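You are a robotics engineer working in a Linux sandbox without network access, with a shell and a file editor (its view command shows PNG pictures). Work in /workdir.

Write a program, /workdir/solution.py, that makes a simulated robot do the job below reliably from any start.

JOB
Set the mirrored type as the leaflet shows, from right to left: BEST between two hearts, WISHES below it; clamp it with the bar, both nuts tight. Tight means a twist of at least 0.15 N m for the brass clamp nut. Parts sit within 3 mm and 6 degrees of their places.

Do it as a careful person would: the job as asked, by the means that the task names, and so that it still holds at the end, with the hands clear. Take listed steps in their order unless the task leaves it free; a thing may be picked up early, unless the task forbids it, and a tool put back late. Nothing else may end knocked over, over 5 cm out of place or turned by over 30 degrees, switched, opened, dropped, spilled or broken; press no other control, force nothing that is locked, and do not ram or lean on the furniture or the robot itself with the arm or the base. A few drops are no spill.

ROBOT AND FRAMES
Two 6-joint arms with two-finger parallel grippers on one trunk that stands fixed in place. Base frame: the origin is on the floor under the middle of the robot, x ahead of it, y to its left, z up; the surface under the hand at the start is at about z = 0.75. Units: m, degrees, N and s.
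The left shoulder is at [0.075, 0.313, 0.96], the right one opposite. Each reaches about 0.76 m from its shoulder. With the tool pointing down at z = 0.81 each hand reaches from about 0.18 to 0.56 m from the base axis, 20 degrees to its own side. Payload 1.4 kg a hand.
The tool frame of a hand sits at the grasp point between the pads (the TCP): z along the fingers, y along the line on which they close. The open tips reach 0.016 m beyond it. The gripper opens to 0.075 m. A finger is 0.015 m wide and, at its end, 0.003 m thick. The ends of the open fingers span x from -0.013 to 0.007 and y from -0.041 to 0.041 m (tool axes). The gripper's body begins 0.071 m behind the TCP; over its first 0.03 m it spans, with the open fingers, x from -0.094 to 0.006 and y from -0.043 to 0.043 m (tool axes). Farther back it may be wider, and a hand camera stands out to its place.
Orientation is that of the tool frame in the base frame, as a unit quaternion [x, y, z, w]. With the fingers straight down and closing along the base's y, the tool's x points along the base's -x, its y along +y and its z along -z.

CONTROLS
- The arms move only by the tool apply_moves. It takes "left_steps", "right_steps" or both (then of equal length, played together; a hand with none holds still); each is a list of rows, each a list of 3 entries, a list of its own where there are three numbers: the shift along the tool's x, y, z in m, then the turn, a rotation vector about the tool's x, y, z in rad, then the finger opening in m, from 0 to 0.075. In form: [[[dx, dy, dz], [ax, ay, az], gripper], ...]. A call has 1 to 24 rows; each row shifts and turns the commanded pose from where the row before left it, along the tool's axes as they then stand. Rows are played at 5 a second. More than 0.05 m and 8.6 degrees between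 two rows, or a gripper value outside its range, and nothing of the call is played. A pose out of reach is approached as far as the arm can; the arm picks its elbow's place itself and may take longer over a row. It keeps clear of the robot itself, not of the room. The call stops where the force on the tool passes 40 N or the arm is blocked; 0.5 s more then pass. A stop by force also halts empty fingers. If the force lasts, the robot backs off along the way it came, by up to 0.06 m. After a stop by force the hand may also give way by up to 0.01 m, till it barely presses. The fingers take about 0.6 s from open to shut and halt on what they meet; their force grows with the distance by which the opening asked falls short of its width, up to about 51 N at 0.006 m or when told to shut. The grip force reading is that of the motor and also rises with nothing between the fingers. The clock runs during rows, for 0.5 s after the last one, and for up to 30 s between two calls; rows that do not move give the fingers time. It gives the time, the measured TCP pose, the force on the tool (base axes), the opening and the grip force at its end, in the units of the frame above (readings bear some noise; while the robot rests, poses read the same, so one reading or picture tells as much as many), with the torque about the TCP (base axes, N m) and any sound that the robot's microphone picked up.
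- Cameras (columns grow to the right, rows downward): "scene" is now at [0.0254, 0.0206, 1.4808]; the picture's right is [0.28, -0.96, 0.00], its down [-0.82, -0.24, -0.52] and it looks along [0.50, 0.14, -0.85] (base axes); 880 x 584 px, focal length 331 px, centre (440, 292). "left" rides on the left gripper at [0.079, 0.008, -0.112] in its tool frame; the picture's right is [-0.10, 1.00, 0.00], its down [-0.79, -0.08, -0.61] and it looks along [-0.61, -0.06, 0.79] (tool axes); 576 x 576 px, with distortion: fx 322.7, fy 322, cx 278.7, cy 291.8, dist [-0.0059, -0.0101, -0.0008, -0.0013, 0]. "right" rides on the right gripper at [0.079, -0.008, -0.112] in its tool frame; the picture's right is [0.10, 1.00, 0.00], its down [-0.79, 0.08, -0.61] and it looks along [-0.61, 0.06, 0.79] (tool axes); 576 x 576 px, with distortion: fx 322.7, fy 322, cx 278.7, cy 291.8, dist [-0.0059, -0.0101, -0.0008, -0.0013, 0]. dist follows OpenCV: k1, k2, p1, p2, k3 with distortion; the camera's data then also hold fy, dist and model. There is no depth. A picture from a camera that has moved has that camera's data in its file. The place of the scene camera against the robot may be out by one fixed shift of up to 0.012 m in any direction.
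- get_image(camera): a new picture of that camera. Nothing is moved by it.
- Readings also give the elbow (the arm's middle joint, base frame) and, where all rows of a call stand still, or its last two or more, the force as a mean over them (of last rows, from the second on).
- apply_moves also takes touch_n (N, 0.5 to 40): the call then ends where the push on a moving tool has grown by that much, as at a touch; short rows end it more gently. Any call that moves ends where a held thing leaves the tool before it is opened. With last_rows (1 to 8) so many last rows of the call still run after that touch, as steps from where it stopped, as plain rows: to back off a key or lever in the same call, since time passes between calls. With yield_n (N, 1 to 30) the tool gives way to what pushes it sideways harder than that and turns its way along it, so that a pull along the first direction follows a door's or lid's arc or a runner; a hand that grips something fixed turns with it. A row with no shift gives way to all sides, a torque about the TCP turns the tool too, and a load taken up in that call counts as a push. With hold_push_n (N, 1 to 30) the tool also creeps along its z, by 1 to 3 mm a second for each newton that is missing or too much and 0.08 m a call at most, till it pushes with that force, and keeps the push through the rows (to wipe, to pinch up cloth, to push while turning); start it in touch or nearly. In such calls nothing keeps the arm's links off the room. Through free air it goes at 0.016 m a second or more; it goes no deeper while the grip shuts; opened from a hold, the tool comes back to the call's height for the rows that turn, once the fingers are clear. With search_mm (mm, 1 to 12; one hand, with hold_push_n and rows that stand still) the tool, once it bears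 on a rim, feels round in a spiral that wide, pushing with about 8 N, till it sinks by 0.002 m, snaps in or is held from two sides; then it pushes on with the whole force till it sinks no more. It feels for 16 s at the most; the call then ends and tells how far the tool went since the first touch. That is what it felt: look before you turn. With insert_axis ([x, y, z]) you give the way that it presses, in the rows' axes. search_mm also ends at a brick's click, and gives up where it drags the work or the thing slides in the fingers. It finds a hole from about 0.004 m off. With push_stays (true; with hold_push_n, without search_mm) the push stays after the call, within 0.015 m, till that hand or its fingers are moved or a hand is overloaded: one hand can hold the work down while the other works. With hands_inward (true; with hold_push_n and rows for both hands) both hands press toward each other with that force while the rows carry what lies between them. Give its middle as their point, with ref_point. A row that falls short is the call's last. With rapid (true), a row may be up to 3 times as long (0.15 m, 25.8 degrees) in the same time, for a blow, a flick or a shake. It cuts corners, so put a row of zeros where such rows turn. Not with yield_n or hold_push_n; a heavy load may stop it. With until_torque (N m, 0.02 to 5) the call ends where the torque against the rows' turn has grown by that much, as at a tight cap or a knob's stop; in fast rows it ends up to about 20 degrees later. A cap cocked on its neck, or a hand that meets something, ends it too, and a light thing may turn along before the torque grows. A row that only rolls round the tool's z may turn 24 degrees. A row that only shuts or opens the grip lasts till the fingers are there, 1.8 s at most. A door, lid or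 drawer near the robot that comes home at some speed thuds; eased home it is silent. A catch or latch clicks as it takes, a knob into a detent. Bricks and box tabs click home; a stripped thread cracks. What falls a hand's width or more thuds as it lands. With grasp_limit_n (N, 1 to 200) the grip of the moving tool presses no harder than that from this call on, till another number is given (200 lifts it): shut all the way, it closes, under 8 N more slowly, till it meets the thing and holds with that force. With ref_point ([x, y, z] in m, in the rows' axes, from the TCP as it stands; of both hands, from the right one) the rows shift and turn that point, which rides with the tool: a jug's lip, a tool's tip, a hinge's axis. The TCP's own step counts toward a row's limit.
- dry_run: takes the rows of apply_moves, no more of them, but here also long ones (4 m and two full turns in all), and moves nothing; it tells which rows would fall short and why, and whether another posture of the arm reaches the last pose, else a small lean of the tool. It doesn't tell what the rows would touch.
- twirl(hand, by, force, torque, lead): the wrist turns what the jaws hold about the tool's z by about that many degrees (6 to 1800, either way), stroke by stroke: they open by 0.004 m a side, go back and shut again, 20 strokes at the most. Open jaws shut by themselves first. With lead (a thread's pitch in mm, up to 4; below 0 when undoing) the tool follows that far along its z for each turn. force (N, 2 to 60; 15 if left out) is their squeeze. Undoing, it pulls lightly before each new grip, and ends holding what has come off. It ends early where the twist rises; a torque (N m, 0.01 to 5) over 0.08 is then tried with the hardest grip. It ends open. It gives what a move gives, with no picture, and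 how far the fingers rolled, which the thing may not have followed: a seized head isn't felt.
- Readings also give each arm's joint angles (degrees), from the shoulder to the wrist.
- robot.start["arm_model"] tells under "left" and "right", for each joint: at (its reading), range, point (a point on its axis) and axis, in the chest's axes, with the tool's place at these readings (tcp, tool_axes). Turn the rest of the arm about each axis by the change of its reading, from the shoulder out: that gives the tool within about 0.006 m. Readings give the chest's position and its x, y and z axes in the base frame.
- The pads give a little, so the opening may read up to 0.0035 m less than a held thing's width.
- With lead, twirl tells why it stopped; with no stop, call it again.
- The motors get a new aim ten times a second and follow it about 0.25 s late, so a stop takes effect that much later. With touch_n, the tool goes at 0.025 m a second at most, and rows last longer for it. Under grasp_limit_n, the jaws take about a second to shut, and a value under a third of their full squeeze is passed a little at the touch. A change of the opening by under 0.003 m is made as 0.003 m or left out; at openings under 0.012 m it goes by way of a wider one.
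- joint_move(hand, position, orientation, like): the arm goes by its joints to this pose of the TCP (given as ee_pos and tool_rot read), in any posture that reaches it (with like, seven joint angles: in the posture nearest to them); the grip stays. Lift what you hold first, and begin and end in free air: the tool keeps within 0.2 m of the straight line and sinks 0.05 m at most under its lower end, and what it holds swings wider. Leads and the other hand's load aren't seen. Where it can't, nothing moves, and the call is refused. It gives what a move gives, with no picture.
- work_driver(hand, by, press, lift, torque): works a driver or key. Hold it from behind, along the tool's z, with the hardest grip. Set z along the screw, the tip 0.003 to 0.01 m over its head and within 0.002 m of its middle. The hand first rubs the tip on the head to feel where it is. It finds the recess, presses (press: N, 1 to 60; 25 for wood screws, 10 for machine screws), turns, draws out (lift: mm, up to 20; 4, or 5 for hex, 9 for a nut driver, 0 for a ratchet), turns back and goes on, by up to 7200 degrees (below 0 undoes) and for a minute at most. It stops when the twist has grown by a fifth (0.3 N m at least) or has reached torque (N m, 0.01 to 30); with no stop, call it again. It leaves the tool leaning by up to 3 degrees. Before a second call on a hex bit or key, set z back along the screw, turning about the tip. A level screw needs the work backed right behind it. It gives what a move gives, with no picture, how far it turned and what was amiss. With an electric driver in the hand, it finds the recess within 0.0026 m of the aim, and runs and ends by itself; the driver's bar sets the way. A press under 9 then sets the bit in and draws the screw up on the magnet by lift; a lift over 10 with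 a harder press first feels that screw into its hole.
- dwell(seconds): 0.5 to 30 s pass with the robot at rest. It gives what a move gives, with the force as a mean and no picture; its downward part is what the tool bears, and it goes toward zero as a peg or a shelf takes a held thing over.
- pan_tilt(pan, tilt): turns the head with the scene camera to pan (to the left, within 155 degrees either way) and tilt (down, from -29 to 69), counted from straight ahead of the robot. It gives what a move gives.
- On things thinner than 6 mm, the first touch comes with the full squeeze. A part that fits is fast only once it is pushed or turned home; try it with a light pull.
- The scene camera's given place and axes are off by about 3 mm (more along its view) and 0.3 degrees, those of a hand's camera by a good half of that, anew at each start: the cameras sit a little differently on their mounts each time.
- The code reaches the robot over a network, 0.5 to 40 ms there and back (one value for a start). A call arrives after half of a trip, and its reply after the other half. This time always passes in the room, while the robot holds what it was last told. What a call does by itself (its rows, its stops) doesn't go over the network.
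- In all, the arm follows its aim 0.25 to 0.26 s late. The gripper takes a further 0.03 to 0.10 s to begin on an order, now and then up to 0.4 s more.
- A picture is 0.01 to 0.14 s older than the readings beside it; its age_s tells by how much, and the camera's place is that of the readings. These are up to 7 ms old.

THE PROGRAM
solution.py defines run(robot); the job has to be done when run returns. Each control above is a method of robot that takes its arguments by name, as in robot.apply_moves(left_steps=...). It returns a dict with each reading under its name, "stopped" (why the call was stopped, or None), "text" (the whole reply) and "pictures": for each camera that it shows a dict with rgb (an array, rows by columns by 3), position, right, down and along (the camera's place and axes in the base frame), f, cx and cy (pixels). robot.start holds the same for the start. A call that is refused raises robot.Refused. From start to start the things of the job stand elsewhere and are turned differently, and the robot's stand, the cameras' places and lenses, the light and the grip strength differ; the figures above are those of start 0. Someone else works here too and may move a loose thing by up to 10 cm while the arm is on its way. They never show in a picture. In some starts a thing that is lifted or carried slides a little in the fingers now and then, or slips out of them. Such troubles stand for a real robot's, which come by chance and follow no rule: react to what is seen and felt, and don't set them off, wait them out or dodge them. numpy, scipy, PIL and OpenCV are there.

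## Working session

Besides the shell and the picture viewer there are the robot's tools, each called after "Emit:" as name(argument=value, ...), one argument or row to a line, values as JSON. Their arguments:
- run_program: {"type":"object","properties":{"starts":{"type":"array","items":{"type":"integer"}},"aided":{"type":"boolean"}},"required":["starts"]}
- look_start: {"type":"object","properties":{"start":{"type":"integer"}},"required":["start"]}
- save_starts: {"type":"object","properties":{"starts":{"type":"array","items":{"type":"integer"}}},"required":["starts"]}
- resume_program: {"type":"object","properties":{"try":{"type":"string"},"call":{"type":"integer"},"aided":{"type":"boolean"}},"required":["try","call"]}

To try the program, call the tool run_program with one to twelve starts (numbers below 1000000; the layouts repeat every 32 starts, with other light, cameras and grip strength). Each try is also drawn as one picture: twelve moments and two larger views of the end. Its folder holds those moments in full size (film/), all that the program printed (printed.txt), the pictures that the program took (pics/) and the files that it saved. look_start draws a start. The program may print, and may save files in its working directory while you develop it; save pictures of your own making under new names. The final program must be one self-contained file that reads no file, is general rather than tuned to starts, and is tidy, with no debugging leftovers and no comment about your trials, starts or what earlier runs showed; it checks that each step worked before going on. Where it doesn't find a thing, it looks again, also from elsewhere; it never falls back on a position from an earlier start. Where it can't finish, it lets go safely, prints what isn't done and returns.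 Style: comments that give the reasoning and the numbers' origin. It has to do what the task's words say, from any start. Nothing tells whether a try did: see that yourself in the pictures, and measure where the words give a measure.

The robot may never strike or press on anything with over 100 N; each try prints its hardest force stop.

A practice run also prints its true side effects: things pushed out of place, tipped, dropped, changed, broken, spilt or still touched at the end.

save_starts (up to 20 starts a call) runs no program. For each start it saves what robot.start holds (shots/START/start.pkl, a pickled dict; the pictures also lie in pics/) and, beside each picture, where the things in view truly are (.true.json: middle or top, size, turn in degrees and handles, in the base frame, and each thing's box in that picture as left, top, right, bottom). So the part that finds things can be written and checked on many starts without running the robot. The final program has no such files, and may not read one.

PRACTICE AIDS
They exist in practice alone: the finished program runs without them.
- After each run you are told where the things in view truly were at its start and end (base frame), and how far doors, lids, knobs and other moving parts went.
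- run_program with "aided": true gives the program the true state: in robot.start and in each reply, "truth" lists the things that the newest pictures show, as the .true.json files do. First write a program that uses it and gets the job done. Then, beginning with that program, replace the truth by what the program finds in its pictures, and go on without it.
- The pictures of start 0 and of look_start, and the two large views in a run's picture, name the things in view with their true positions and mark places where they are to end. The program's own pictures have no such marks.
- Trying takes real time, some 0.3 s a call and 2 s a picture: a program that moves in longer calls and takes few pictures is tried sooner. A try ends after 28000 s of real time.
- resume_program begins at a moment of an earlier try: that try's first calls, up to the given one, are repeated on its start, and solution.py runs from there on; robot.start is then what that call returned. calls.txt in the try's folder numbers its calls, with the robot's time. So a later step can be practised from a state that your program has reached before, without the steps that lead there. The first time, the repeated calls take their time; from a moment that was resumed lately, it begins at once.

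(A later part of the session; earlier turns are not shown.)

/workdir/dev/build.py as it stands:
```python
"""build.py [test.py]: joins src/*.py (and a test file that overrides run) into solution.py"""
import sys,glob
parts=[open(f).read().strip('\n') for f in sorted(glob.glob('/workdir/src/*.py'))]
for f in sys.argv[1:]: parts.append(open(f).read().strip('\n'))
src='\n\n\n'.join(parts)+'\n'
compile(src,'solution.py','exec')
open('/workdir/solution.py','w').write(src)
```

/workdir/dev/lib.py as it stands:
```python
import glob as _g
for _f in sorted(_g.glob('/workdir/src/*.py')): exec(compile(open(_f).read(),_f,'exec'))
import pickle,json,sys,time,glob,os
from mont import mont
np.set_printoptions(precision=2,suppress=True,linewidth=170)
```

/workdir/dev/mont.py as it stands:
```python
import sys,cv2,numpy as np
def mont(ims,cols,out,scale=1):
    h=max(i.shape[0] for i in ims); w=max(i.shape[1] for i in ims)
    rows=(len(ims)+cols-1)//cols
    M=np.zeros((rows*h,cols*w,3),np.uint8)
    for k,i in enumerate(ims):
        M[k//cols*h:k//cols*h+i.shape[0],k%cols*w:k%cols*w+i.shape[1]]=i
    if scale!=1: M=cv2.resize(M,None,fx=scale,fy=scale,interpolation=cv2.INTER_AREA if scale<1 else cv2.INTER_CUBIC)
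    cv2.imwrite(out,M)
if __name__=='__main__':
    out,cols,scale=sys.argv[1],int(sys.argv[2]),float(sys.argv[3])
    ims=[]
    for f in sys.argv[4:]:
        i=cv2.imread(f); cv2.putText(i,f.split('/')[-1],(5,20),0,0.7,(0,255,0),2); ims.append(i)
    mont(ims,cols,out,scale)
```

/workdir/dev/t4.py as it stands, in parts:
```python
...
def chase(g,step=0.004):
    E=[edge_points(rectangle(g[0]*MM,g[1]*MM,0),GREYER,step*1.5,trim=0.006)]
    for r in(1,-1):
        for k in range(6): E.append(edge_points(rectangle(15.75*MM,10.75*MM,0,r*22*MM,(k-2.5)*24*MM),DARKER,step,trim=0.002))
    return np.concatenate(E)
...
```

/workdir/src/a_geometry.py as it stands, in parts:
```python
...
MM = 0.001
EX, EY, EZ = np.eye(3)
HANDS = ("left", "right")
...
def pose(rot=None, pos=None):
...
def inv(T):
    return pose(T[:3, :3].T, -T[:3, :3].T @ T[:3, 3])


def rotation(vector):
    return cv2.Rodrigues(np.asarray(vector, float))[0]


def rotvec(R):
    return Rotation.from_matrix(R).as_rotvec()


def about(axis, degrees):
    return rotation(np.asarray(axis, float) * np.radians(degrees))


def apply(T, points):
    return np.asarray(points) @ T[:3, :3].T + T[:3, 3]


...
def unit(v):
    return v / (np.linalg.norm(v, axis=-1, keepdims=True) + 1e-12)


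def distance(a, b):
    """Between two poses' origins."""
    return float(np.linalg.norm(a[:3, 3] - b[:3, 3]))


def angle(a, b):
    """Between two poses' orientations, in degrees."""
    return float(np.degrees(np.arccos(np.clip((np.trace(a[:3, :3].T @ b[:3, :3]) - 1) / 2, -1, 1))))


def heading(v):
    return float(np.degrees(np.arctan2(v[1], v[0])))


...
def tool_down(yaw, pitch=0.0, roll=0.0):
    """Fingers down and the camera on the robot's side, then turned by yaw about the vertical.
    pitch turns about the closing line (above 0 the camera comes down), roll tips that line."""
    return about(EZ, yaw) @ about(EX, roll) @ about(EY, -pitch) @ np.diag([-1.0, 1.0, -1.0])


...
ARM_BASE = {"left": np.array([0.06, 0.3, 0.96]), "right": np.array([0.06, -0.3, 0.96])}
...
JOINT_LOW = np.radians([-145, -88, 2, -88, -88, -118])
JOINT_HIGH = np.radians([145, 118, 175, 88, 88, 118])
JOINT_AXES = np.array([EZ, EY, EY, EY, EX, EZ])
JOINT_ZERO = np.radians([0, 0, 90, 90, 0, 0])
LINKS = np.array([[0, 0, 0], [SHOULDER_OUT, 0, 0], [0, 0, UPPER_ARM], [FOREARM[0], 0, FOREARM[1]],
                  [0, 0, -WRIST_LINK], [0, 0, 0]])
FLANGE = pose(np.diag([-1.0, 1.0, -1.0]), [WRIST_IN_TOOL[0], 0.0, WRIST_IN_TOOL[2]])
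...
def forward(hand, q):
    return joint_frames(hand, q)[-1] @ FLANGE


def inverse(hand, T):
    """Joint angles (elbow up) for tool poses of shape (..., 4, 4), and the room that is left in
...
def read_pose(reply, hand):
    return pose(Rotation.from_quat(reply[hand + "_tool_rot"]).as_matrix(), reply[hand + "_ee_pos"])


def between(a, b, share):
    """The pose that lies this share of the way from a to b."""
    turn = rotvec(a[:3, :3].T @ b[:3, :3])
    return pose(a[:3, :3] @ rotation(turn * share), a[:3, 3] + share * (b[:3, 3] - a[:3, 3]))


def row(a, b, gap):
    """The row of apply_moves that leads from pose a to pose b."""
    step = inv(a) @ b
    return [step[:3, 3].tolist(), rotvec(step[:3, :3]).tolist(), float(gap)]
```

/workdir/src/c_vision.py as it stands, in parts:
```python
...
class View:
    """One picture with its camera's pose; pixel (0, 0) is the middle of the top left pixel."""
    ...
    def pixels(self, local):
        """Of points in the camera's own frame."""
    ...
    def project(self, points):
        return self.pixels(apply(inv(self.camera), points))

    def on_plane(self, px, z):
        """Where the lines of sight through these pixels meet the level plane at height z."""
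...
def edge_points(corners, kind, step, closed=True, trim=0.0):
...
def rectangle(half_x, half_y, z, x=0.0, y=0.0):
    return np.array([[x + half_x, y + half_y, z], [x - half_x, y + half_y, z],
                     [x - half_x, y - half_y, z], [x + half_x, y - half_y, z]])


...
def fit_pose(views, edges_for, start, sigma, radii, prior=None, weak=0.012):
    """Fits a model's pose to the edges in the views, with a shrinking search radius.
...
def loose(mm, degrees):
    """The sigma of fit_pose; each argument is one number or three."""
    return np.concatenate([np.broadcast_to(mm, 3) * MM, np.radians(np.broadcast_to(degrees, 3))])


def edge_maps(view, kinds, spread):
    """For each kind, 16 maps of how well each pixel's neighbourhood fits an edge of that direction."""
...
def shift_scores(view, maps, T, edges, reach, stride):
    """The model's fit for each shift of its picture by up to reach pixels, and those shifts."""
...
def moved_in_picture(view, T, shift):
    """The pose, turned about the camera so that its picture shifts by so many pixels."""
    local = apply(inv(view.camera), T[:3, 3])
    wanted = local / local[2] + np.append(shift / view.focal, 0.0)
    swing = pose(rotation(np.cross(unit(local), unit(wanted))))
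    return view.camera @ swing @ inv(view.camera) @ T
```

```bash
cd /workdir/dev && cat > t8.py <<'E'
from lib import *
from scipy.optimize import least_squares
def se(x): return pose(rotation(x[3:]),x[:3])
def fk(h,q,dl):
    T=pose(pos=ARM_BASE[h])
    for link,axis,turn,d in zip(LINKS,JOINT_AXES,q-JOINT_ZERO,dl): T=T@pose(rotation(axis*turn),link+d)
    return T@FLANGE
modes={'off':(1,0,0,0,0),'off+X':(1,1,0,0,0),'X+B':(0,1,1,0,0),'off+B':(1,0,1,0,0),'off+X+B':(1,1,1,0,0),'off+gain':(1,0,0,1,0),'off+links':(1,0,0,0,1)}
for s in (0,3,12):
  D=pickle.load(open(f'/workdir/runs/005_start{s}/log2.pkl','rb'));C=pose(pos=D['C']+[0,0,0.002])
  for h in HANDS:
    L=[e for e in D['log'] if e['hand']==h and e['share']>0.6 and e['tag']=='free']
    V=[View(e['pic']).given for e in L]
    X=np.array([inv(read_pose(e['reply'],h))@v for e,v in zip(L,V)]);X=pose(Rotation.from_matrix(X[:,:3,:3]).mean().as_matrix(),X[:,:3,3].mean(0))
    Q=[inverse(h,v@inv(X))[0] for v in V];q0=np.mean(Q,0)
    for name,m in modes.items():
      def res(x,full=False):
        out=[]
        for e,q in zip(L,Q):
            dl=np.zeros((6,3));dl[2,2],dl[3,0],dl[4,2]=x[24:27]*m[4]
            cam=se(x[12:18]*m[2])@fk(h,q+x[:6]*m[0]+x[18:24]*m[3]*(q-q0),dl)@se(x[6:12])@X
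            got=cam@e['T']
            p=apply(inv(got),apply(cam@inv(X),[0,0,0.04]))
            out.append(np.concatenate([(apply(got,p)-apply(C,p))*1000,np.degrees(rotvec(got[:3,:3]))]))
        out=np.array(out)
        if full: return out
        return np.concatenate([(out*[1,1,1,5,5,5]).ravel(),x[:6]/0.1,x[6:9]/(0.03 if m[1] else 0.001),x[9:12]/(0.1 if m[1] else 0.003),x[12:]/0.05])
      x=least_squares(res,np.zeros(27),loss='soft_l1',x_scale=0.01).x;r=res(x,True)
      print(s,h,name.ljust(9),np.sqrt((r**2).mean(0)),*( [np.degrees(x[:6]).round(1),(x[6:9]*1000).round(1),np.degrees(x[9:12]).round(1),(x[12:15]*1000).round(1),np.degrees(x[15:18]).round(1)] if name in('off+X','off+B','off+X+B') else []))
E
python3 t8.py
```

```text
0 left off       [2.98 2.52 3.12 0.33 0.36 0.18]
0 left off+X     [2.78 2.63 3.24 0.34 0.36 0.18] [ 1.1  3.7 -4.1  4.8  0.2 -2.1] [-2.6  2.6 -2.3] [0.1 0.2 2. ] [0. 0. 0.] [0. 0. 0.]
0 left X+B       [2.52 2.35 4.92 0.4  0.4  0.16]
0 left off+B     [2.41 1.37 2.04 0.2  0.38 0.16] [ 0.1 -0.4  0.4  4.3  0.  -2.9] [-0.4  0.1  0.1] [-0.1 -0.   0. ] [13.4  7.6 -5.8] [ 0.5  0.3 -0.2]
0 left off+X+B   [2.41 1.36 2.04 0.2  0.38 0.16] [ 0.1 -0.4  0.4  4.3  0.  -1.5] [-0.5  1.2  0.2] [-0.1 -0.   1.4] [13.3  7.8 -5.8] [ 0.5  0.3 -0.2]
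0 left off+gain  [2.54 1.44 2.03 0.4  0.44 0.2 ]
0 left off+links [2.29 1.69 2.02 0.31 0.36 0.18]
0 right off       [0.8  1.2  1.47 0.23 0.1  0.2 ]
0 right off+X     [0.69 1.21 1.5  0.22 0.1  0.19] [ 0.3 -0.7  1.8 -2.6 -0.3  0.7] [-0.1  1.1  3.7] [ 0.   0.3 -0.7] [0. 0. 0.] [0. 0. 0.]
0 right X+B       [0.6  0.86 1.74 0.2  0.12 0.17]
0 right off+B     [0.65 0.71 0.98 0.2  0.09 0.17] [-0.4  0.9  0.4 -1.9  0.7  1.6] [-1.3  1.1  1.2] [-0.2  0.3 -0. ] [15.9 -5.  -6.5] [-0.3 -1.3  0.2]
0 right off+X+B   [0.59 0.74 0.98 0.19 0.09 0.17] [-0.4  0.8  0.5 -2.   0.7  0.8] [-1.   0.8  3. ] [-0.2  0.3 -0.8] [14.9 -5.7 -4.7] [-0.4 -1.3  0.1]
0 right off+gain  [0.71 0.81 1.49 0.25 0.08 0.17]
0 right off+links [0.8  0.78 1.43 0.22 0.1  0.19]
3 left off       [1.2  1.62 1.87 0.21 0.31 0.16]
3 left off+X     [1.23 1.59 1.81 0.21 0.31 0.17] [-0.5 -1.3  2.6 -3.5  0.5  0.3] [ 2.2 -0.5 -2.4] [ 0.  -0.2 -0.3] [0. 0. 0.] [0. 0. 0.]
3 left X+B       [1.16 0.78 2.87 0.3  0.24 0.15]
3 left off+B     [0.99 0.87 0.98 0.13 0.22 0.15] [ 0.2 -0.2  0.7 -3.3 -0.3 -0.1] [ 1.  -0.4 -1.3] [ 0.2 -0.1  0. ] [-8.9 10.7 -0.5] [ 0.8 -0.   0.2]
3 left off+X+B   [0.97 0.82 0.97 0.14 0.21 0.16] [ 0.3  0.   0.6 -3.2 -0.3 -0.1] [ 0.9 -0.3 -2.7] [ 0.2 -0.2  0.1] [-7.3  8.8 -1.7] [ 0.8 -0.1  0.2]
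3 left off+gain  [1.02 1.1  1.31 0.29 0.27 0.16]
3 left off+links [1.17 0.84 1.32 0.2  0.29 0.16]
3 right off       [0.85 1.36 1.08 0.22 0.17 0.18]
3 right off+X     [0.81 1.38 1.11 0.22 0.16 0.18] [ 0.3 -1.2  2.3 -3.   0.1  1.8] [0.2 0.4 2.7] [ 0.2  0.1 -1.8] [0. 0. 0.] [0. 0. 0.]
3 right X+B       [0.75 0.9  1.49 0.19 0.14 0.17]
3 right off+B     [0.49 0.86 0.89 0.17 0.12 0.17] [-0.5  0.8  0.4 -2.2  0.5  4.1] [-1.   0.7  0.6] [-0.1  0.1 -0. ] [ 6.5  4.6 -2.4] [ 0.1 -0.9  0. ]
3 right off+X+B   [0.49 0.84 0.9  0.17 0.12 0.17] [-0.4  0.7  0.4 -2.3  0.4  2.1] [-1.  -0.6  1.5] [-0.1  0.2 -2. ] [ 5.9  4.4 -1.5] [ 0.1 -0.9  0. ]
3 right off+gain  [0.56 1.01 1.14 0.25 0.16 0.17]
3 right off+links [0.68 0.78 1.   0.22 0.17 0.18]
12 left off       [1.78 1.85 2.11 0.23 0.21 0.28]
12 left off+X     [1.71 1.87 2.16 0.23 0.21 0.28] [ 1.3  2.7 -2.2  2.8 -0.4 -0.1] [-2.9  1.1 -0.3] [0.1 0.1 0.1] [0. 0. 0.] [0. 0. 0.]
12 left X+B       [1.35 1.99 3.2  0.32 0.16 0.32]
12 left off+B     [0.63 1.   0.5  0.16 0.13 0.21] [ 0.4 -0.2  0.8  2.4 -1.2  0.7] [-1.1  0.7  0.8] [-0. -0. -0.] [13.3 17.2 -6.7] [ 1.   0.1 -0.1]
12 left off+X+B   [0.63 1.   0.49 0.16 0.13 0.21] [ 0.4 -0.4  0.9  2.3 -1.2  0.4] [-1.1  0.5  1.6] [-0.1 -0.  -0.4] [11.8 18.3 -5.9] [ 1.1  0.2 -0. ]
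12 left off+gain  [1.2  0.97 0.88 0.27 0.26 0.27]
12 left off+links [0.66 1.36 0.93 0.21 0.21 0.29]
12 right off       [1.16 1.54 1.39 0.2  0.15 0.21]
12 right off+X     [1.12 1.57 1.41 0.2  0.14 0.21] [ 1.4 -1.6  3.  -3.4 -2.9 -1.1] [3.8 1.  0.4] [0.  0.4 1.1] [0. 0. 0.] [0. 0. 0.]
12 right X+B       [1.34 0.65 2.4  0.28 0.14 0.37]
12 right off+B     [0.7  0.92 0.71 0.17 0.12 0.22] [ 0.6  0.2  0.6 -2.5 -2.2 -1.9] [ 2.2 -0.   0. ] [-0.2  0.4  0. ] [ 2.2 -5.8 -3.5] [-0.3 -0.7  0.2]
12 right off+X+B   [0.66 0.93 0.7  0.16 0.12 0.21] [ 0.5  0.3  0.6 -2.6 -2.2 -0.9] [2.6 0.8 0.8] [-0.2  0.5  0.9] [ 3.4 -4.3 -2.2] [-0.2 -0.8  0.2]
12 right off+gain  [0.78 0.86 1.1  0.22 0.12 0.17]
12 right off+links [0.74 0.83 1.04 0.19 0.13 0.21]
```

```bash
cd /workdir
cat > src/d_chase.py <<'E'
# ---------------------------------------------------------------- the chase
# Sizes were measured in close pictures. The chase's frame lies in the middle of its top face,
# x along the red arrow (the letters' up), y to the left.

DESK_Z, BOARD_Z, CHASE_Z, STUD_TOP_Z = 0.750, 0.759, 0.767, 0.792
CHASE_HALF = np.array([45, 125]) * MM
POCKET_HALF = np.array([15.3, 10.35]) * MM
POCKETS = [np.array([x, (k - 2.5) * 24, 0]) * MM for x in (22, -22) for k in range(6)]
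TEXT = ["heart", "B", "E", "S", "T", "heart", "W", "I", "S", "H", "E", "S"]   # as POCKETS: from the right
STUD_Y = 110 * MM
ARROW = np.array([[19.25, 94.45, 0], [27, 94.45, 0], [27, 88.5, 0], [38, 98, 0],
                  [27, 107.5, 0], [27, 101.55, 0], [19.25, 101.55, 0]]) * MM


def chase_edges(step=4 * MM, filled=()):
    """A function that gives the chase's edge points for a camera at a given place."""
    fixed = [edge_points(ARROW, REDDER, step / 2, trim=1 * MM)]
    fixed += [edge_points(rectangle(*POCKET_HALF, 0, *place[:2]), DARKER, step, trim=2 * MM)
              for k, place in enumerate(POCKETS) if k not in filled]
    corners = rectangle(*CHASE_HALF, 0)
    sides = [(a, np.cross(unit(b - a), EZ), edge_points([a, b], GREYER, step, False, 8 * MM))
             for a, b in zip(corners, np.roll(corners, -1, 0))]

    def visible(eye):
        # A side that faces the camera is as grey as the top, so its upper edge doesn't show.
        return np.concatenate(fixed + [points for a, out, points in sides if (eye - a) @ out < 0])
    return visible


def search_chase(view, guesses, reach):
    """The chase's pose near the best of the guesses, and the share of its edges that are there."""
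    maps, coarse = edge_maps(view, (DARKER, GREYER, REDDER), 1), chase_edges(10 * MM)
    found = []
    for guess in guesses:
        scores, shifts = shift_scores(view, maps, guess, coarse(apply(inv(guess), view.camera[:3, 3])), reach, 2)
        down, right = np.unravel_index(scores.argmax(), scores.shape)
        found.append((scores.max(), moved_in_picture(view, guess, shifts[[right, down]])))
    return [T for _, T in sorted(found, key=lambda f: -f[0])[:3]]
E
sed -i 's/"""The chase.s pose near the best of the guesses, and the share of its edges that are there."""/"""The three poses, each a guess shifted by up to reach pixels, that fit the picture best."""/' src/d_chase.py
cat > src/g_hand.py <<'E'
# ---------------------------------------------------------------- one arm with its hand and camera

OPEN = 0.075
ROW_SHIFT, ROW_TURN = 0.045, 8.0      # a little under what a row may hold
CALL_ROWS = 24


def nudge(x):
    return pose(rotation(x[3:6]), x[:3])


class Hand:
    """Takes and gives true poses. The readings differ from these by the joints' offsets and a
    shift of the arm's base, which are fitted to pictures of the chase."""

    # Expected sizes: offsets of the six joints, the base's shift and turn, the camera's on its mount.
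    ERROR_SIGMA = np.concatenate([np.radians([0.8, 0.8, 0.8, 4, 4, 4]), loose(15, 0.7), loose(1.2, 0.2)])

    def __init__(self, robot, name):
        self.robot, self.name = robot, name
        self.side = 1.0 if name == "left" else -1.0
        self.reply = robot.start
        self.command = read_pose(robot.start, name)
        self.mount = inv(self.command) @ View(robot.start["pictures"][name]).given
        self.errors = np.zeros(18)
        self.samples = []
        self.gap = OPEN

    # ---- true poses and readings

    def base(self, errors):
        origin = pose(pos=ARM_BASE[self.name])
        return origin @ nudge(errors[6:12]) @ inv(origin)

    def true_pose(self, q, errors=None):
        errors = self.errors if errors is None else errors
        return self.base(errors) @ forward(self.name, q + errors[:6])

    def joints(self, T):
        """The readings that put the tool at true poses (..., 4, 4), and the room to the arm's limits."""
        q, room = inverse(self.name, inv(self.base(self.errors)) @ T)
        q = q - self.errors[:6]
        return q, np.minimum(room, np.degrees(np.minimum(q - JOINT_LOW, JOINT_HIGH - q).min(-1)))

    def room(self, T):
        return self.joints(T)[1]

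    @property
    def q(self):
        return inverse(self.name, read_pose(self.reply, self.name))[0]

    @property
    def pose(self):
        return self.true_pose(self.q)

    @property
    def aim(self):
        """The true pose that is commanded."""
        return self.true_pose(inverse(self.name, self.command)[0])

    @property
    def camera_in_tool(self):
        return self.mount @ nudge(self.errors[12:])

    @property
    def opening(self):
        return self.reply[self.name + "_finger_gap"]

    def look(self):
        view = View(self.robot.get_image(camera=self.name)["pictures"][self.name])
        view.q = inverse(self.name, view.given @ inv(self.mount))[0]
        view.tool = self.true_pose(view.q)
        view.camera = view.tool @ self.camera_in_tool
        view.free[400:] = 0
        return view

    def learn(self, view, seen, chase):
        """Refits the errors, given that the chase showed at the pose seen in this view."""
        self.samples.append((view.q, inv(view.camera) @ seen))

        def misses(errors):
            mount, out = self.mount @ nudge(errors[12:]), []
            for q, local in self.samples:
                off = inv(chase) @ self.true_pose(q, errors) @ mount @ local
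                # The joints' play leaves about 1 mm and 0.25 degrees that no fixed error explains.
                out.append(np.concatenate([off[:3, 3] / MM, cv2.Rodrigues(off[:3, :3])[0].ravel() / np.radians(0.25)]))
            return np.array(out)

        for _ in range(3):
            miss = misses(self.errors)
            jacobian = np.stack([(misses(self.errors + 1e-5 * d) - miss).ravel() / 1e-5 for d in np.eye(18)], 1)
            weight = np.repeat(1 / (1 + (miss ** 2).mean(1) / 4), 6) if len(miss) > 3 else np.ones(miss.size)
            self.errors = self.errors - np.linalg.solve(
                (jacobian.T * weight) @ jacobian + np.diag(self.ERROR_SIGMA ** -2),
                (jacobian.T * weight) @ miss.ravel() + self.errors / self.ERROR_SIGMA ** 2)

    # ---- moving

    def line(self, start, end, shift=ROW_SHIFT, turn=ROW_TURN):
        """The joints' readings along a straight way, one set a row."""
        count = int(max(1, np.ceil(distance(start, end) / shift), np.ceil(angle(start, end) / turn)))
        return list(self.joints(np.array([between(start, end, (k + 1) / count) for k in range(count)]))[0])

    def swing(self, start, end):
        """As line, but with each joint turning evenly, which never leaves the arm's reach."""
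        a, b = self.joints(start)[0], self.joints(end)[0]
        poses = [forward(self.name, a + (b - a) * k / 8) for k in range(9)]
        steps = list(zip(poses, poses[1:]))
        count = int(np.ceil(8 * max(max(distance(*s) / ROW_SHIFT, angle(*s) / ROW_TURN) for s in steps) + 1e-6))
        return [a + (b - a) * (k + 1) / count for k in range(count)]

    def play(self, path, gap=None, **options):
        """Plays joint readings as rows. Returns why the robot stopped, or None."""
        self.gap = self.gap if gap is None else gap
        poses, last = [], self.command
        for q in path:
            T = forward(self.name, q)
            count = int(max(1, np.ceil(distance(last, T) / 0.049), np.ceil(angle(last, T) / 8.5)))
            poses += [between(last, T, (k + 1) / count) for k in range(count)]
            last = T
        for first in range(0, len(poses), CALL_ROWS):
            part = poses[first:first + CALL_ROWS]
            rows = [row(a, b, self.gap) for a, b in zip([self.command] + part, part)]
            self.reply = self.robot.apply_moves(**{self.name + "_steps": rows}, **options)
            self.command = part[-1]
            if self.reply["stopped"]:
                self.command = read_pose(self.reply, self.name)
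                return self.reply["stopped"]
        return None

    def go(self, T, gap=None, shift=ROW_SHIFT, **options):
        return self.play(self.line(self.aim, T, shift), gap, **options)

    def swing_to(self, T, gap=None):
        return self.play(self.swing(self.aim, T), gap)

    def park(self):
        self.swing_to(pose(tool_down(-20 * self.side), [0.25, 0.44 * self.side, 0.93]))

    def viewpoint(self, target, R, away, lead=25.0):
        """The tool pose at which the camera sees the target from that far, lead degrees off the
        fingers' line; about 25 puts it in the free part of the picture, above the fingertips."""
        sight = R @ np.array([-np.sin(np.radians(lead)), 0.0, np.cos(np.radians(lead))])
        return pose(R, target - away * sight - R @ self.mount[:3, 3])
E
cat > src/h_setup.py <<'E'
# ---------------------------------------------------------------- finding the chase, calibrating

class Failure(Exception):
    """A step didn't work."""


def levelled(T, z):
    return pose(about(EZ, heading(T[:3, 0])), [T[0, 3], T[1, 3], z])


def find_chase(robot):
    """With the head's camera. Its error of about a centimetre only shifts the frame of all that
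    follows, as the arms are then calibrated against the chase."""
    for pan, tilt in ((0, 58), (15, 50), (-15, 50)):
        robot.pan_tilt(pan=pan, tilt=tilt)
        view = View(robot.get_image(camera="scene")["pictures"]["scene"])
        guesses = [pose(about(EZ, yaw), [x, y, CHASE_Z]) for x in np.arange(0.35, 0.66, 0.05)
                   for y in np.arange(-0.2, 0.21, 0.1) for yaw in range(-16, 17, 4)]
        fits = []
        for T in search_chase(view, guesses, 30):
            T[:3, 3] = view.on_plane(view.project(T[:3, 3]), CHASE_Z)
            fits.append(fit_pose([view], chase_edges(), levelled(T, CHASE_Z), loose((20, 20, 5), (0.3, 0.3, 5)), (3, 2, 2)))
        T, share, _ = max(fits, key=lambda f: f[1])
        if share > 0.55:
            return levelled(T, CHASE_Z)
    raise Failure("the chase was not found")


def calibrate(hand, chase):
    """Looks at the chase from postures that differ in every joint."""
    # Yaw toward the other arm, pitch, roll, the camera's distance and its aim along the chase.
    looks = [(30, 10, 0, 0.27, 0.0), (-15, 25, 15, 0.24, 0.03), (20, 35, -15, 0.19, -0.03), (60, 0, 0, 0.22, 0.05),
             (90, 30, 12, 0.19, -0.04), (115, 10, -10, 0.22, 0.06), (85, 15, 0, 0.28, 0.04), (90, 20, 0, 0.17, 0.0)]
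    for yaw, pitch, roll, away, along in looks:
        target = apply(chase, [0, along * hand.side, 0])
        options = [hand.viewpoint(target, tool_down(-hand.side * yaw, pitch + more, hand.side * (roll + lean)), away, lead)
                   for lead in (25, 33) for more in (0, 10, 20) for lean in (0, 10, 20)]
        options = [T for T in options if hand.room(T) > 8 and T[2, 3] > CHASE_Z + 0.055
                   and apply(T, hand.mount[:3, 3])[2] > CHASE_Z + 0.09]
        if not options:
            continue
        hand.swing_to(options[0])
        view = hand.look()
        # Before the first fit the camera may point 6 degrees off, which is 35 pixels.
        guesses = [chase @ pose(about(EZ, turn), [0, 0, dz]) for turn in (-6, -3, 0, 3, 6) for dz in (-0.015, 0, 0.015)]
        fits = [fit_pose([view], chase_edges(), T, loose(30, 10), (8, 6, 4, 3, 2, 2))
                for T in search_chase(view, guesses, 70)]
        seen, share, count = max(fits, key=lambda f: f[1])
        if share > 0.7 and count > 150:
            hand.learn(view, seen, chase)
    if len(hand.samples) < 4:
        raise Failure(f"the {hand.name} camera didn't see the chase often enough")
E
cat > dev/devlog.py <<'E'
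import pickle, builtins
_LOG=[]
_TXT=open('dev.txt','w',buffering=1)
def dbg(*a):
    with np.printoptions(precision=2,suppress=True,linewidth=200): print(*a,file=_TXT)
_look=Hand.look
def _logged_look(self,*a,**k):
    v=_look(self,*a,**k)
    v.index=len(_LOG)
    rec=dict(hand=self.name,camera=v.camera.copy(),tool=v.tool.copy(),given=v.given,q=v.q,gap=self.opening,errors=self.errors.copy(),mount=self.mount,focal=v.focal,centre=v.centre,dist=v.dist,tag=getattr(self,'tag',''),clock=self.reply['clock'],truth=self.reply.get('truth'))
    _LOG.append(rec)
    rec['png']=cv2.imencode('.png',v.rgb[...,::-1],[cv2.IMWRITE_PNG_COMPRESSION,1])[1]
    with open('views.pkl','ab') as f: pickle.dump(rec,f)
    rec.pop('png')
    return v
Hand.look=_logged_look
E
cat >> dev/lib.py <<'E'
def load_views(run):
    out=[]
    with open(glob.glob(f'/workdir/runs/{run}/views.pkl')[0],'rb') as f:
        while True:
            try: out.append(pickle.load(f))
            except EOFError: return out
def mkview(r):
    g=r['given']
    v=View(dict(rgb=cv2.imdecode(r['png'],1)[...,::-1].copy(),f=r['focal'][0],fy=r['focal'][1],cx=r['centre'][0]+.5,cy=r['centre'][1]+.5,dist=r['dist'],right=g[:3,0],down=g[:3,1],along=g[:3,2],position=g[:3,3]),r['camera'])
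    v.tool=r['tool'];v.q=r['q'];v.rec=r
    if 'hide_hand' in globals(): hide_hand(v,r['hand'],r['gap'])
    return v
def canvas(v,s=2): return cv2.resize(v.rgb[...,::-1],None,fx=s,fy=s,interpolation=cv2.INTER_CUBIC)
def dots(im,v,P,col=(0,255,0),s=2,r=1):
    for p in v.project(P).reshape(-1,2): cv2.circle(im,tuple(np.rint((p+.5)*s-.5).astype(int).tolist()),r,col,-1) if r else im.__setitem__(tuple(np.clip(np.rint((p[::-1]+.5)*s-.5).astype(int),0,np.array(im.shape[:2])-1)),col)
    return im
E
cat > dev/x_survey.py <<'E'
def run(robot):
    H={n:Hand(robot,n) for n in HANDS}
    for h in H.values(): h.park()
    C=find_chase(robot); dbg('chase',C[:3,3]*1000,heading(C[:3,0]))
    truth={}
    for h in H.values():
        h.tag='calib'; calibrate(h,C); dbg(h.name,len(h.samples),np.degrees(h.errors[:6]),h.errors[6:9]*1000,np.degrees(h.errors[9:12]),h.errors[12:15]*1000)
        h.tag='survey'
        for x,y,yaw in ((0.07,0.2,0),(0.07,0.32,0),(-0.05,0.34,0),(-0.05,0.2,0),(-0.17,0.22,0)):
            for pitch in (0,10,20,30):
                T=h.viewpoint(apply(C,[x,y*h.side,0]),tool_down(yaw,pitch),0.26)
                if h.room(T)>5: break
            h.swing_to(T); h.look()
        tr=h.reply['truth']
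        bar=[t for t in robot.start['truth'] if t['name']=='clamp bar']
        off=C[:3,3]-np.array(bar[0]['centre'])+[0.096,0,0] if bar else np.zeros(3); off[2]=0
        things={tuple(t['centre']):t for r in _LOG for t in (r['truth'] or [])+robot.start['truth'] if ('block' in t['name'] or 'nut' in t['name']) and (t['centre'][1]-C[1,3])*h.side>0}
        for t in things.values():
            p=np.array(t['centre'])+off
            h.tag='close '+t['name']
            yaw0=heading(p-ARM_BASE[h.name])
            opts=[h.viewpoint(p,tool_down(yaw0+np.random.uniform(-60,60),pitch),0.19,26) for pitch in (0,0,10,10,20,20,30)]
            opts=[T for T in opts if h.room(T)>5 and T[2,3]>0.815 and T[0,3]<C[0,3]+0.09]
            if opts: h.swing_to(opts[0],0.045); h.look()
        h.swing_to(pose(tool_down(0),[0.3,h.side*0.3,0.9]),0.075)
        h.park()
    pickle.dump(dict(C=C),open('C.pkl','wb'))
    if len([t for t in robot.start['truth'] if t['centre']==[0.367, 0.367, 0.76]]):
        L,R=H['left'],H['right']
        R.swing_to(pose(tool_down(90,45),[0.33,-0.13,0.85]))
        R.tag='gripper';poses=[]
        for yaw,gap in ((0,0.075),(0,0.0),(-90,0.0),(-90,0.075),(-90,0.03),(-135,0.03),(60,0.03)):
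            L.swing_to(pose(tool_down(yaw),[0.33,0.08,0.88]),gap);L.go(L.aim);R.look();poses.append((L.pose,gap))
        pickle.dump(poses,open('poses.pkl','wb'))
        L.tag='pocket'
        for y in (0.06,0.0):
            L.swing_to(pose(tool_down(-90,20),apply(C,[0,y,0.08])),0.075)
            L.swing_to(pose(tool_down(-90,35),apply(C,[-0.02,y,0.05])),0.075);L.look()
E
python3 dev/build.py dev/devlog.py dev/x_survey.py
```

```text
(no output)
```

Emit:
run_program(
  starts=[0,2,13,19],
  aided=true,
)

```text
start 0: the program ran to its end; ended at 112 s after 109 calls; force stops 0; side effects: none; picture: runs/006_start0/film.png
truly, at the start (base frame, m): heart type block middle [0.367, 0.367, 0.76], turned 137.0 degrees; letter b type block middle [0.557, -0.202, 0.774], turned 0.0 degrees; letter e type block middle [0.519, 0.284, 0.774], turned 43.0 degrees; letter s type block middle [0.357, -0.13, 0.765], turned -133.0 degrees; letter t type block middle [0.448, 0.399, 0.76], turned -176.0 degrees; heart type block middle [0.254, -0.139, 0.765], turned -60.0 degrees; letter w type block middle [0.567, 0.391, 0.76], turned 109.0 degrees; letter i type block middle [0.439, -0.214, 0.774], turned -100.0 degrees; letter s type block middle [0.394, -0.264, 0.774], turned 16.0 degrees; letter h type block middle [0.451, -0.287, 0.774], turned 69.0 degrees; letter e type block middle [0.549, 0.22, 0.774], turned -90.0 degrees; letter s type block middle [0.364, 0.301, 0.76], turned -14.0 degrees; clamp bar middle [0.551, 0.04, 0.771], turned -90.0 degrees; brass clamp nut middle [0.499, -0.152, 0.764], turned 17.0 degrees; brass clamp nut middle [0.424, -0.169, 0.764], turned -164.0 degrees; letter a type block middle [0.489, 0.33, 0.774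], turned -90.0 degrees
truly, at the end (base frame, m): heart type block middle [0.367, 0.367, 0.76], turned 137.0 degrees; letter b type block middle [0.557, -0.202, 0.774], turned 0.0 degrees; letter e type block middle [0.519, 0.284, 0.774], turned 43.0 degrees; letter s type block middle [0.357, -0.13, 0.765], turned -133.0 degrees; letter t type block middle [0.448, 0.399, 0.76], turned -176.0 degrees; heart type block middle [0.254, -0.139, 0.765], turned -60.0 degrees; letter w type block middle [0.567, 0.391, 0.76], turned 109.0 degrees; letter i type block middle [0.439, -0.214, 0.774], turned -100.0 degrees; letter s type block middle [0.394, -0.264, 0.774], turned 16.0 degrees; letter h type block middle [0.451, -0.287, 0.774], turned 69.0 degrees; letter e type block middle [0.549, 0.22, 0.774], turned -90.0 degrees; letter s type block middle [0.364, 0.301, 0.76], turned -14.0 degrees; clamp bar middle [0.551, 0.04, 0.771], turned -90.0 degrees; brass clamp nut middle [0.499, -0.152, 0.764], turned 17.0 degrees; brass clamp nut middle [0.424, -0.169, 0.764], turned -164.0 degrees; steel type chase middle [0.455, 0.04, 0.775], turned -90.0 degrees

start 2: the program ran to its end; ended at 94 s after 82 calls; force stops 0; side effects: none; picture: runs/006_start2/film.png
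truly, at the start (base frame, m): heart type block middle [0.422, 0.283, 0.774], turned 77.0 degrees; letter b type block middle [0.349, -0.221, 0.765], turned -31.0 degrees; letter e type block middle [0.355, 0.216, 0.76], turned 157.0 degrees; letter s type block middle [0.535, -0.185, 0.774], turned 26.0 degrees; letter t type block middle [0.552, 0.247, 0.774], turned 170.0 degrees; heart type block middle [0.537, -0.264, 0.774], turned 47.0 degrees; letter w type block middle [0.501, 0.396, 0.76], turned 60.0 degrees; letter i type block middle [0.252, -0.128, 0.765], turned 14.0 degrees; letter s type block middle [0.386, -0.317, 0.76], turned -157.0 degrees; letter h type block middle [0.465, -0.32, 0.76], turned -63.0 degrees; letter e type block middle [0.565, 0.327, 0.774], turned -6.0 degrees; letter s type block middle [0.357, 0.383, 0.764], turned 61.0 degrees; clamp bar middle [0.551, 0.04, 0.771], turned -90.0 degrees; brass clamp nut middle [0.419, -0.187, 0.764], turned -41.0 degrees; brass clamp nut middle [0.378, -0.122, 0.762], turned 90.0 degrees; letter n type block middle [0.429, 0.22, 0.774], turned -90.0 degrees
truly, at the end (base frame, m): heart type block middle [0.422, 0.283, 0.774], turned 77.0 degrees; letter b type block middle [0.349, -0.221, 0.765], turned -31.0 degrees; letter e type block middle [0.355, 0.216, 0.76], turned 157.0 degrees; letter s type block middle [0.535, -0.185, 0.774], turned 26.0 degrees; letter t type block middle [0.552, 0.247, 0.774], turned 170.0 degrees; heart type block middle [0.537, -0.264, 0.774], turned 47.0 degrees; letter w type block middle [0.501, 0.396, 0.76], turned 60.0 degrees; letter i type block middle [0.252, -0.128, 0.765], turned 14.0 degrees; letter s type block middle [0.386, -0.317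, 0.76], turned -157.0 degrees; letter h type block middle [0.465, -0.32, 0.76], turned -63.0 degrees; letter e type block middle [0.565, 0.327, 0.774], turned -6.0 degrees; letter s type block middle [0.357, 0.383, 0.764], turned 61.0 degrees; clamp bar middle [0.551, 0.04, 0.771], turned -90.0 degrees; brass clamp nut middle [0.419, -0.187, 0.764], turned -41.0 degrees; brass clamp nut middle [0.378, -0.122, 0.762], turned 90.0 degrees; letter a type block middle [0.489, 0.33, 0.774], turned -90.0 degrees

start 13: the program ran to its end; ended at 85 s after 82 calls; force stops 0; side effects: none; picture: runs/006_start13/film.png
truly, at the start (base frame, m): heart type block middle [0.357, 0.243, 0.76], turned -156.0 degrees; letter b type block middle [0.435, -0.216, 0.774], turned -95.0 degrees; letter e type block middle [0.553, 0.38, 0.771], turned 145.0 degrees; letter s type block middle [0.318, -0.202, 0.765], turned 119.0 degrees; letter t type block middle [0.554, 0.303, 0.774], turned 149.0 degrees; heart type block middle [0.488, -0.124, 0.774], turned 150.0 degrees; letter w type block middle [0.478, 0.398, 0.76], turned -55.0 degrees; letter i type block middle [0.345, -0.143, 0.765], turned -4.0 degrees; letter s type block middle [0.442, -0.285, 0.774], turned 97.0 degrees; letter h type block middle [0.543, -0.155, 0.774], turned -22.0 degrees; letter e type block middle [0.56, 0.253, 0.774], turned -56.0 degrees; letter s type block middle [0.444, 0.399, 0.76], turned 18.0 degrees; clamp bar middle [0.551, 0.04, 0.771], turned -90.0 degrees; brass clamp nut middle [0.385, -0.286, 0.761], turned 158.0 degrees; brass clamp nut middle [0.524, -0.286, 0.764], turned 98.0 degrees; letter n type block middle [0.429, 0.22, 0.774], turned -90.0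 degrees
truly, at the end (base frame, m): heart type block middle [0.357, 0.243, 0.76], turned -156.0 degrees; letter b type block middle [0.435, -0.216, 0.774], turned -95.0 degrees; letter e type block middle [0.553, 0.38, 0.771], turned 145.0 degrees; letter s type block middle [0.318, -0.202, 0.765], turned 119.0 degrees; letter t type block middle [0.554, 0.303, 0.774], turned 149.0 degrees; heart type block middle [0.488, -0.124, 0.774], turned 150.0 degrees; letter w type block middle [0.478, 0.398, 0.76], turned -55.0 degrees; letter i type block middle [0.345, -0.143, 0.765], turned -4.0 degrees; letter s type block middle [0.442, -0.285, 0.774], turned 97.0 degrees; letter h type block middle [0.543, -0.155, 0.774], turned -22.0 degrees; letter e type block middle [0.56, 0.253, 0.774], turned -56.0 degrees; letter s type block middle [0.444, 0.399, 0.76], turned 18.0 degrees; clamp bar middle [0.551, 0.04, 0.771], turned -90.0 degrees; brass clamp nut middle [0.385, -0.286, 0.761], turned 158.0 degrees; brass clamp nut middle [0.524, -0.286, 0.764], turned 98.0 degrees; letter a type block middle [0.489, 0.33, 0.774], turned -90.0 degrees

start 19: the program ran to its end; ended at 86 s after 80 calls; force stops 0; side effects: none; picture: runs/006_start19/film.png
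truly, at the start (base frame, m): heart type block middle [0.444, 0.264, 0.774], turned -134.0 degrees; letter b type block middle [0.596, -0.172, 0.774], turned 32.0 degrees; letter e type block middle [0.549, 0.223, 0.774], turned 21.0 degrees; letter s type block middle [0.537, -0.179, 0.774], turned 53.0 degrees; letter t type block middle [0.603, 0.332, 0.77], turned -146.0 degrees; heart type block middle [0.603, -0.243, 0.774], turned 159.0 degrees; letter w type block middle [0.463, 0.342, 0.76], turned 68.0 degrees; letter i type block middle [0.395, -0.179, 0.765], turned 172.0 degrees; letter s type block middle [0.531, -0.376, 0.764], turned 6.0 degrees; letter h type block middle [0.458, -0.321, 0.774], turned 141.0 degrees; letter e type block middle [0.599, 0.17, 0.774], turned -90.0 degrees; letter s type block middle [0.419, 0.206, 0.76], turned 170.0 degrees; clamp bar middle [0.601, -0.01, 0.771], turned -90.0 degrees; brass clamp nut middle [0.577, -0.352, 0.762], turned -4.0 degrees; brass clamp nut middle [0.379, -0.284, 0.755], turned -105.0 degrees; letter a type block middle [0.539, 0.28, 0.774], turned -90.0 degrees
truly, at the end (base frame, m): heart type block middle [0.444, 0.264, 0.774], turned -134.0 degrees; letter b type block middle [0.596, -0.172, 0.774], turned 32.0 degrees; letter e type block middle [0.549, 0.223, 0.774], turned 21.0 degrees; letter s type block middle [0.537, -0.179, 0.774], turned 53.0 degrees; letter t type block middle [0.603, 0.332, 0.77], turned -146.0 degrees; heart type block middle [0.603, -0.243, 0.774], turned 159.0 degrees; letter w type block middle [0.463, 0.342, 0.76], turned 68.0 degrees; letter i type block middle [0.395, -0.179, 0.765], turned 172.0 degrees; letter s type block middle [0.531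, -0.376, 0.764], turned 6.0 degrees; letter h type block middle [0.458, -0.321, 0.774], turned 141.0 degrees; letter e type block middle [0.599, 0.17, 0.774], turned -90.0 degrees; letter s type block middle [0.419, 0.206, 0.76], turned 170.0 degrees; clamp bar middle [0.601, -0.01, 0.771], turned -90.0 degrees; brass clamp nut middle [0.577, -0.352, 0.762], turned -4.0 degrees; brass clamp nut middle [0.379, -0.284, 0.755], turned -105.0 degrees; letter a type block middle [0.539, 0.28, 0.774], turned -90.0 degrees
truly, parts that move: desk top right drawer slides from 0 (shut) to 330 (open) mm: 0 at the start, 0 to 0 on the way, 0 at the end
```

```bash
cd /workdir; cat runs/006*/dev.txt
```

```text
chase [446.03  43.45 767.  ] -0.1576599866100255
left 5 [-0.16 -0.18  0.48  4.83  0.06 -2.8 ] [13.14  2.66 -8.8 ] [-0.14 -0.57 -0.13] [0.1  0.17 0.61]
right 4 [ 0.03  0.14  0.17 -1.89  0.97  1.22] [-12.13   1.26  -0.99] [-1.19 -0.49  0.02] [1.43 1.12 1.37]
chase [456.82  41.37 767.  ] 0.11419516784895047
left 5 [-0.08 -0.14  0.27  1.61 -1.72  4.97] [10.55  8.31 -7.31] [ 0.42 -0.61 -0.06] [0.44 0.35 0.83]
right 5 [ 0.14  0.12 -0.14  3.18 -1.68  0.23] [10.49  2.5  -5.78] [-0.29 -0.03  0.11] [-0.81 -1.01 -1.04]
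chase [508.86 -16.43 767.  ] -0.43532435426247906
left 5 [-0.18  0.28  0.14  3.05 -1.28  1.64] [19.87  1.02 -4.31] [ 0.5  -0.56 -0.14] [ 0.24 -0.67 -0.76]
right 5 [-0.2   0.13  0.08 -2.8   1.66 -0.86] [-7.97 -8.97  5.33] [-1.    0.15 -0.15] [0.01 0.68 0.91]
chase [457.14  37.2  767.  ] -0.09421315487417285
left 5 [-0.31 -0.17  0.14  1.81 -0.12  1.12] [11.24  0.73 -3.99] [ 0.34 -0.34 -0.24] [0.28 0.08 0.07]
right 5 [ 0.16 -0.1   0.1  -1.34 -1.61  4.2 ] [-6.98  4.29 -5.72] [-0.39 -0.45  0.12] [0.27 0.71 1.43]
```

```bash
cd /workdir/dev; cat > t9.py <<'E'
from lib import *
R=load_views('006_start0')
G=[r for r in R if r['tag']=='gripper'];poses=pickle.load(open('../runs/006_start0/poses.pkl','rb'))
ims=[]
for r,(T,g) in zip(G,poses):
    v=mkview(r);im=canvas(v,2)
    dots(im,v,apply(T,[[0,0,0],[0,0,0.016],[-0.044,0,-0.071],[0.079,0.008,-0.112]]),r=3)
    ims.append(im[0:700,250:950][::-1,::-1])
mont(ims[:6],3,'/tmp/a.png',0.75)
print([r['tag'] for r in R][:12])
E
python3 t9.py
```

```text
['calib', 'calib', 'calib', 'calib', 'calib', 'survey', 'survey', 'survey', 'survey', 'survey', 'close heart type block', 'close letter e type block']
```

View /tmp/a.png

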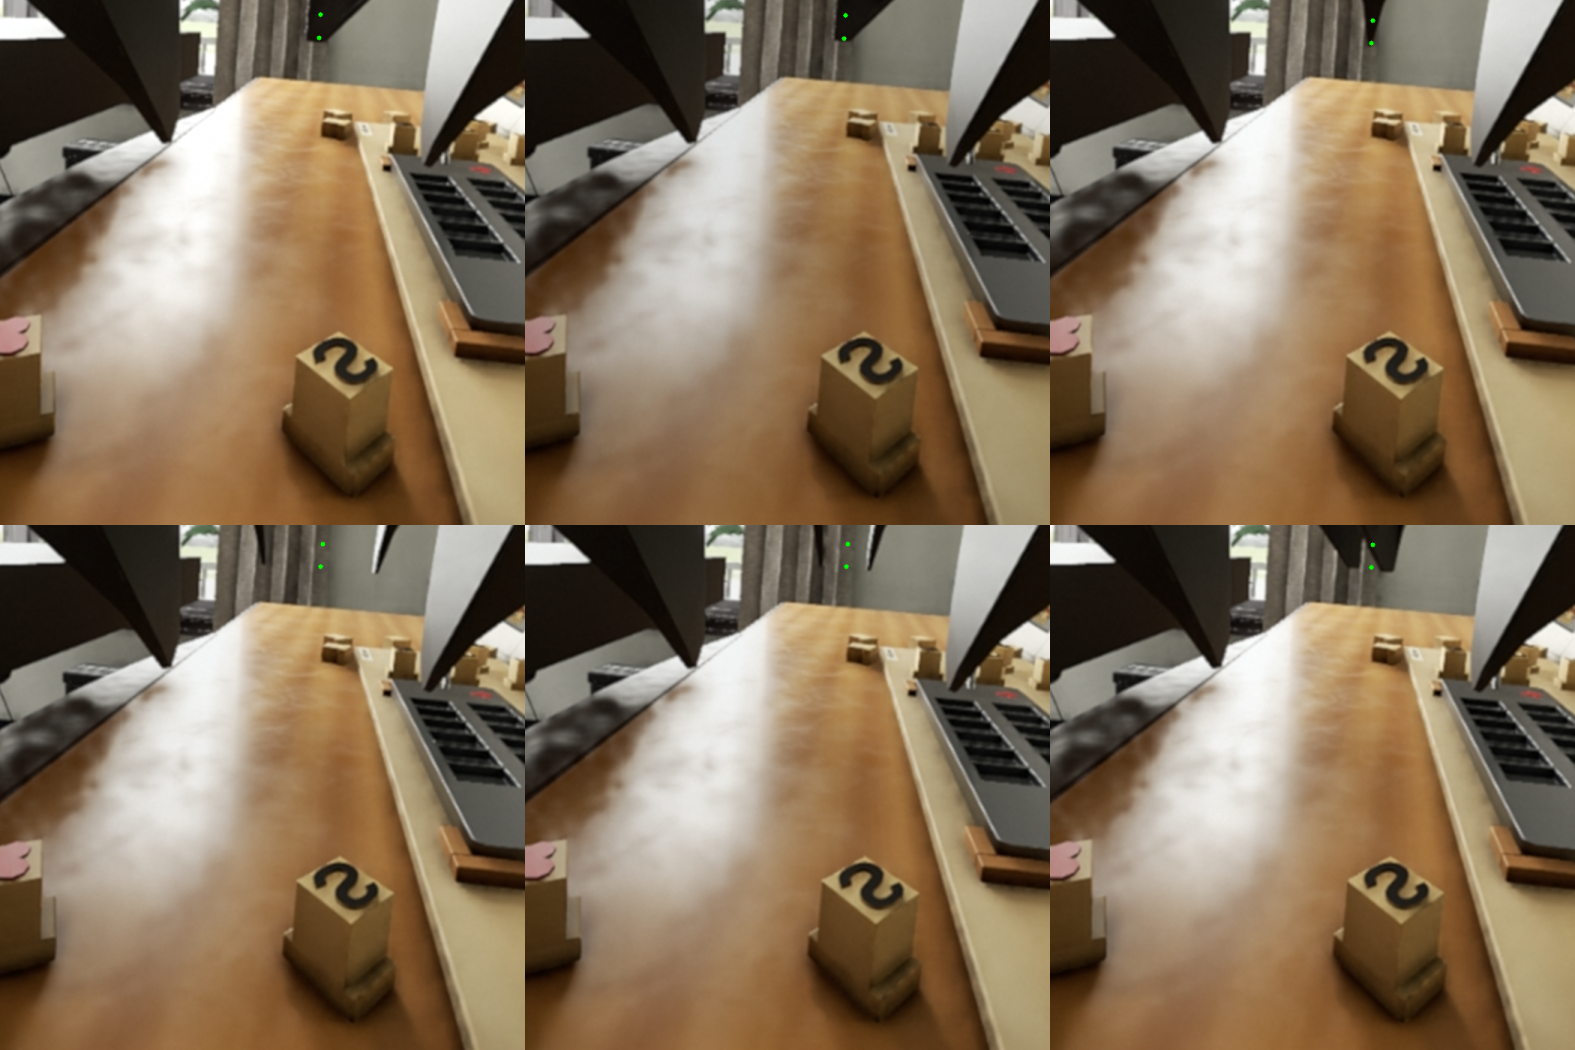

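```bash
cd /workdir; cat >> dev/devlog.py <<'E'
import os
def dev_setup(robot):
    """calibration cached per start"""
    key='/workdir/dev/cache/%s.pkl'%'_'.join('%.4f'%x for x in list(robot.start['pictures']['left']['position'])+list(robot.start['pictures']['scene']['position']))
    H={n:Hand(robot,n) for n in HANDS}
    for h in H.values(): h.park()
    if os.path.exists(key):
        C,st=pickle.load(open(key,'rb'))
        for n in HANDS: H[n].errors,H[n].samples=st[n]
    else:
        C=find_chase(robot)
        for h in H.values(): h.tag='calib'; calibrate(h,C); h.park(); h.tag=''
        pickle.dump((C,{n:(H[n].errors,H[n].samples) for n in HANDS}),open('cache_'+os.path.basename(key),'wb'))
    pickle.dump(dict(C=C),open('C.pkl','wb'))
    return H,C
E
mkdir -p dev/cache; cat > dev/x_grip.py <<'E'
def run(robot):
    H,C=dev_setup(robot)
    L,R=H['left'],H['right']
    R.swing_to(pose(tool_down(90,40),[0.31,-0.12,0.93]))
    R.tag='gripper';poses=[]
    for z in (0.81,):
      for yaw,gap in ((0,0.075),(0,0.0),(-90,0.0),(-90,0.075),(-90,0.03),(-135,0.03),(60,0.03)):
        L.swing_to(pose(tool_down(yaw),[0.31,0.09,z]),gap);L.go(L.aim);R.look();poses.append((L.pose,gap))
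    R.swing_to(pose(tool_down(90,40),[0.31,-0.08,0.89]))
    for yaw,gap in ((0,0.03),(-90,0.03),(-90,0.0)):
        L.swing_to(pose(tool_down(yaw),[0.31,0.02,0.80]),gap);L.go(L.aim);R.look();poses.append((L.pose,gap))
    pickle.dump(poses,open('poses.pkl','wb'))
E
python3 dev/build.py dev/devlog.py dev/x_grip.py; cd dev;  cat > t10.py <<'E'
from lib import *
R=load_views('006_start0')
G=[r for r in R if r['tag']=='gripper'][0];Pk=[r for r in R if r['tag']=='pocket']
a=canvas(mkview(G),6)[100:620,1250:1800][::-1,::-1]
b=canvas(mkview(Pk[1]),4)[100:620,700:1500][::-1,::-1]
c=[r for r in R if r['tag'].startswith('close')]
mont([a,b],2,'/tmp/b.png')
E
python3 t10.py
```

```text
(no output)
```

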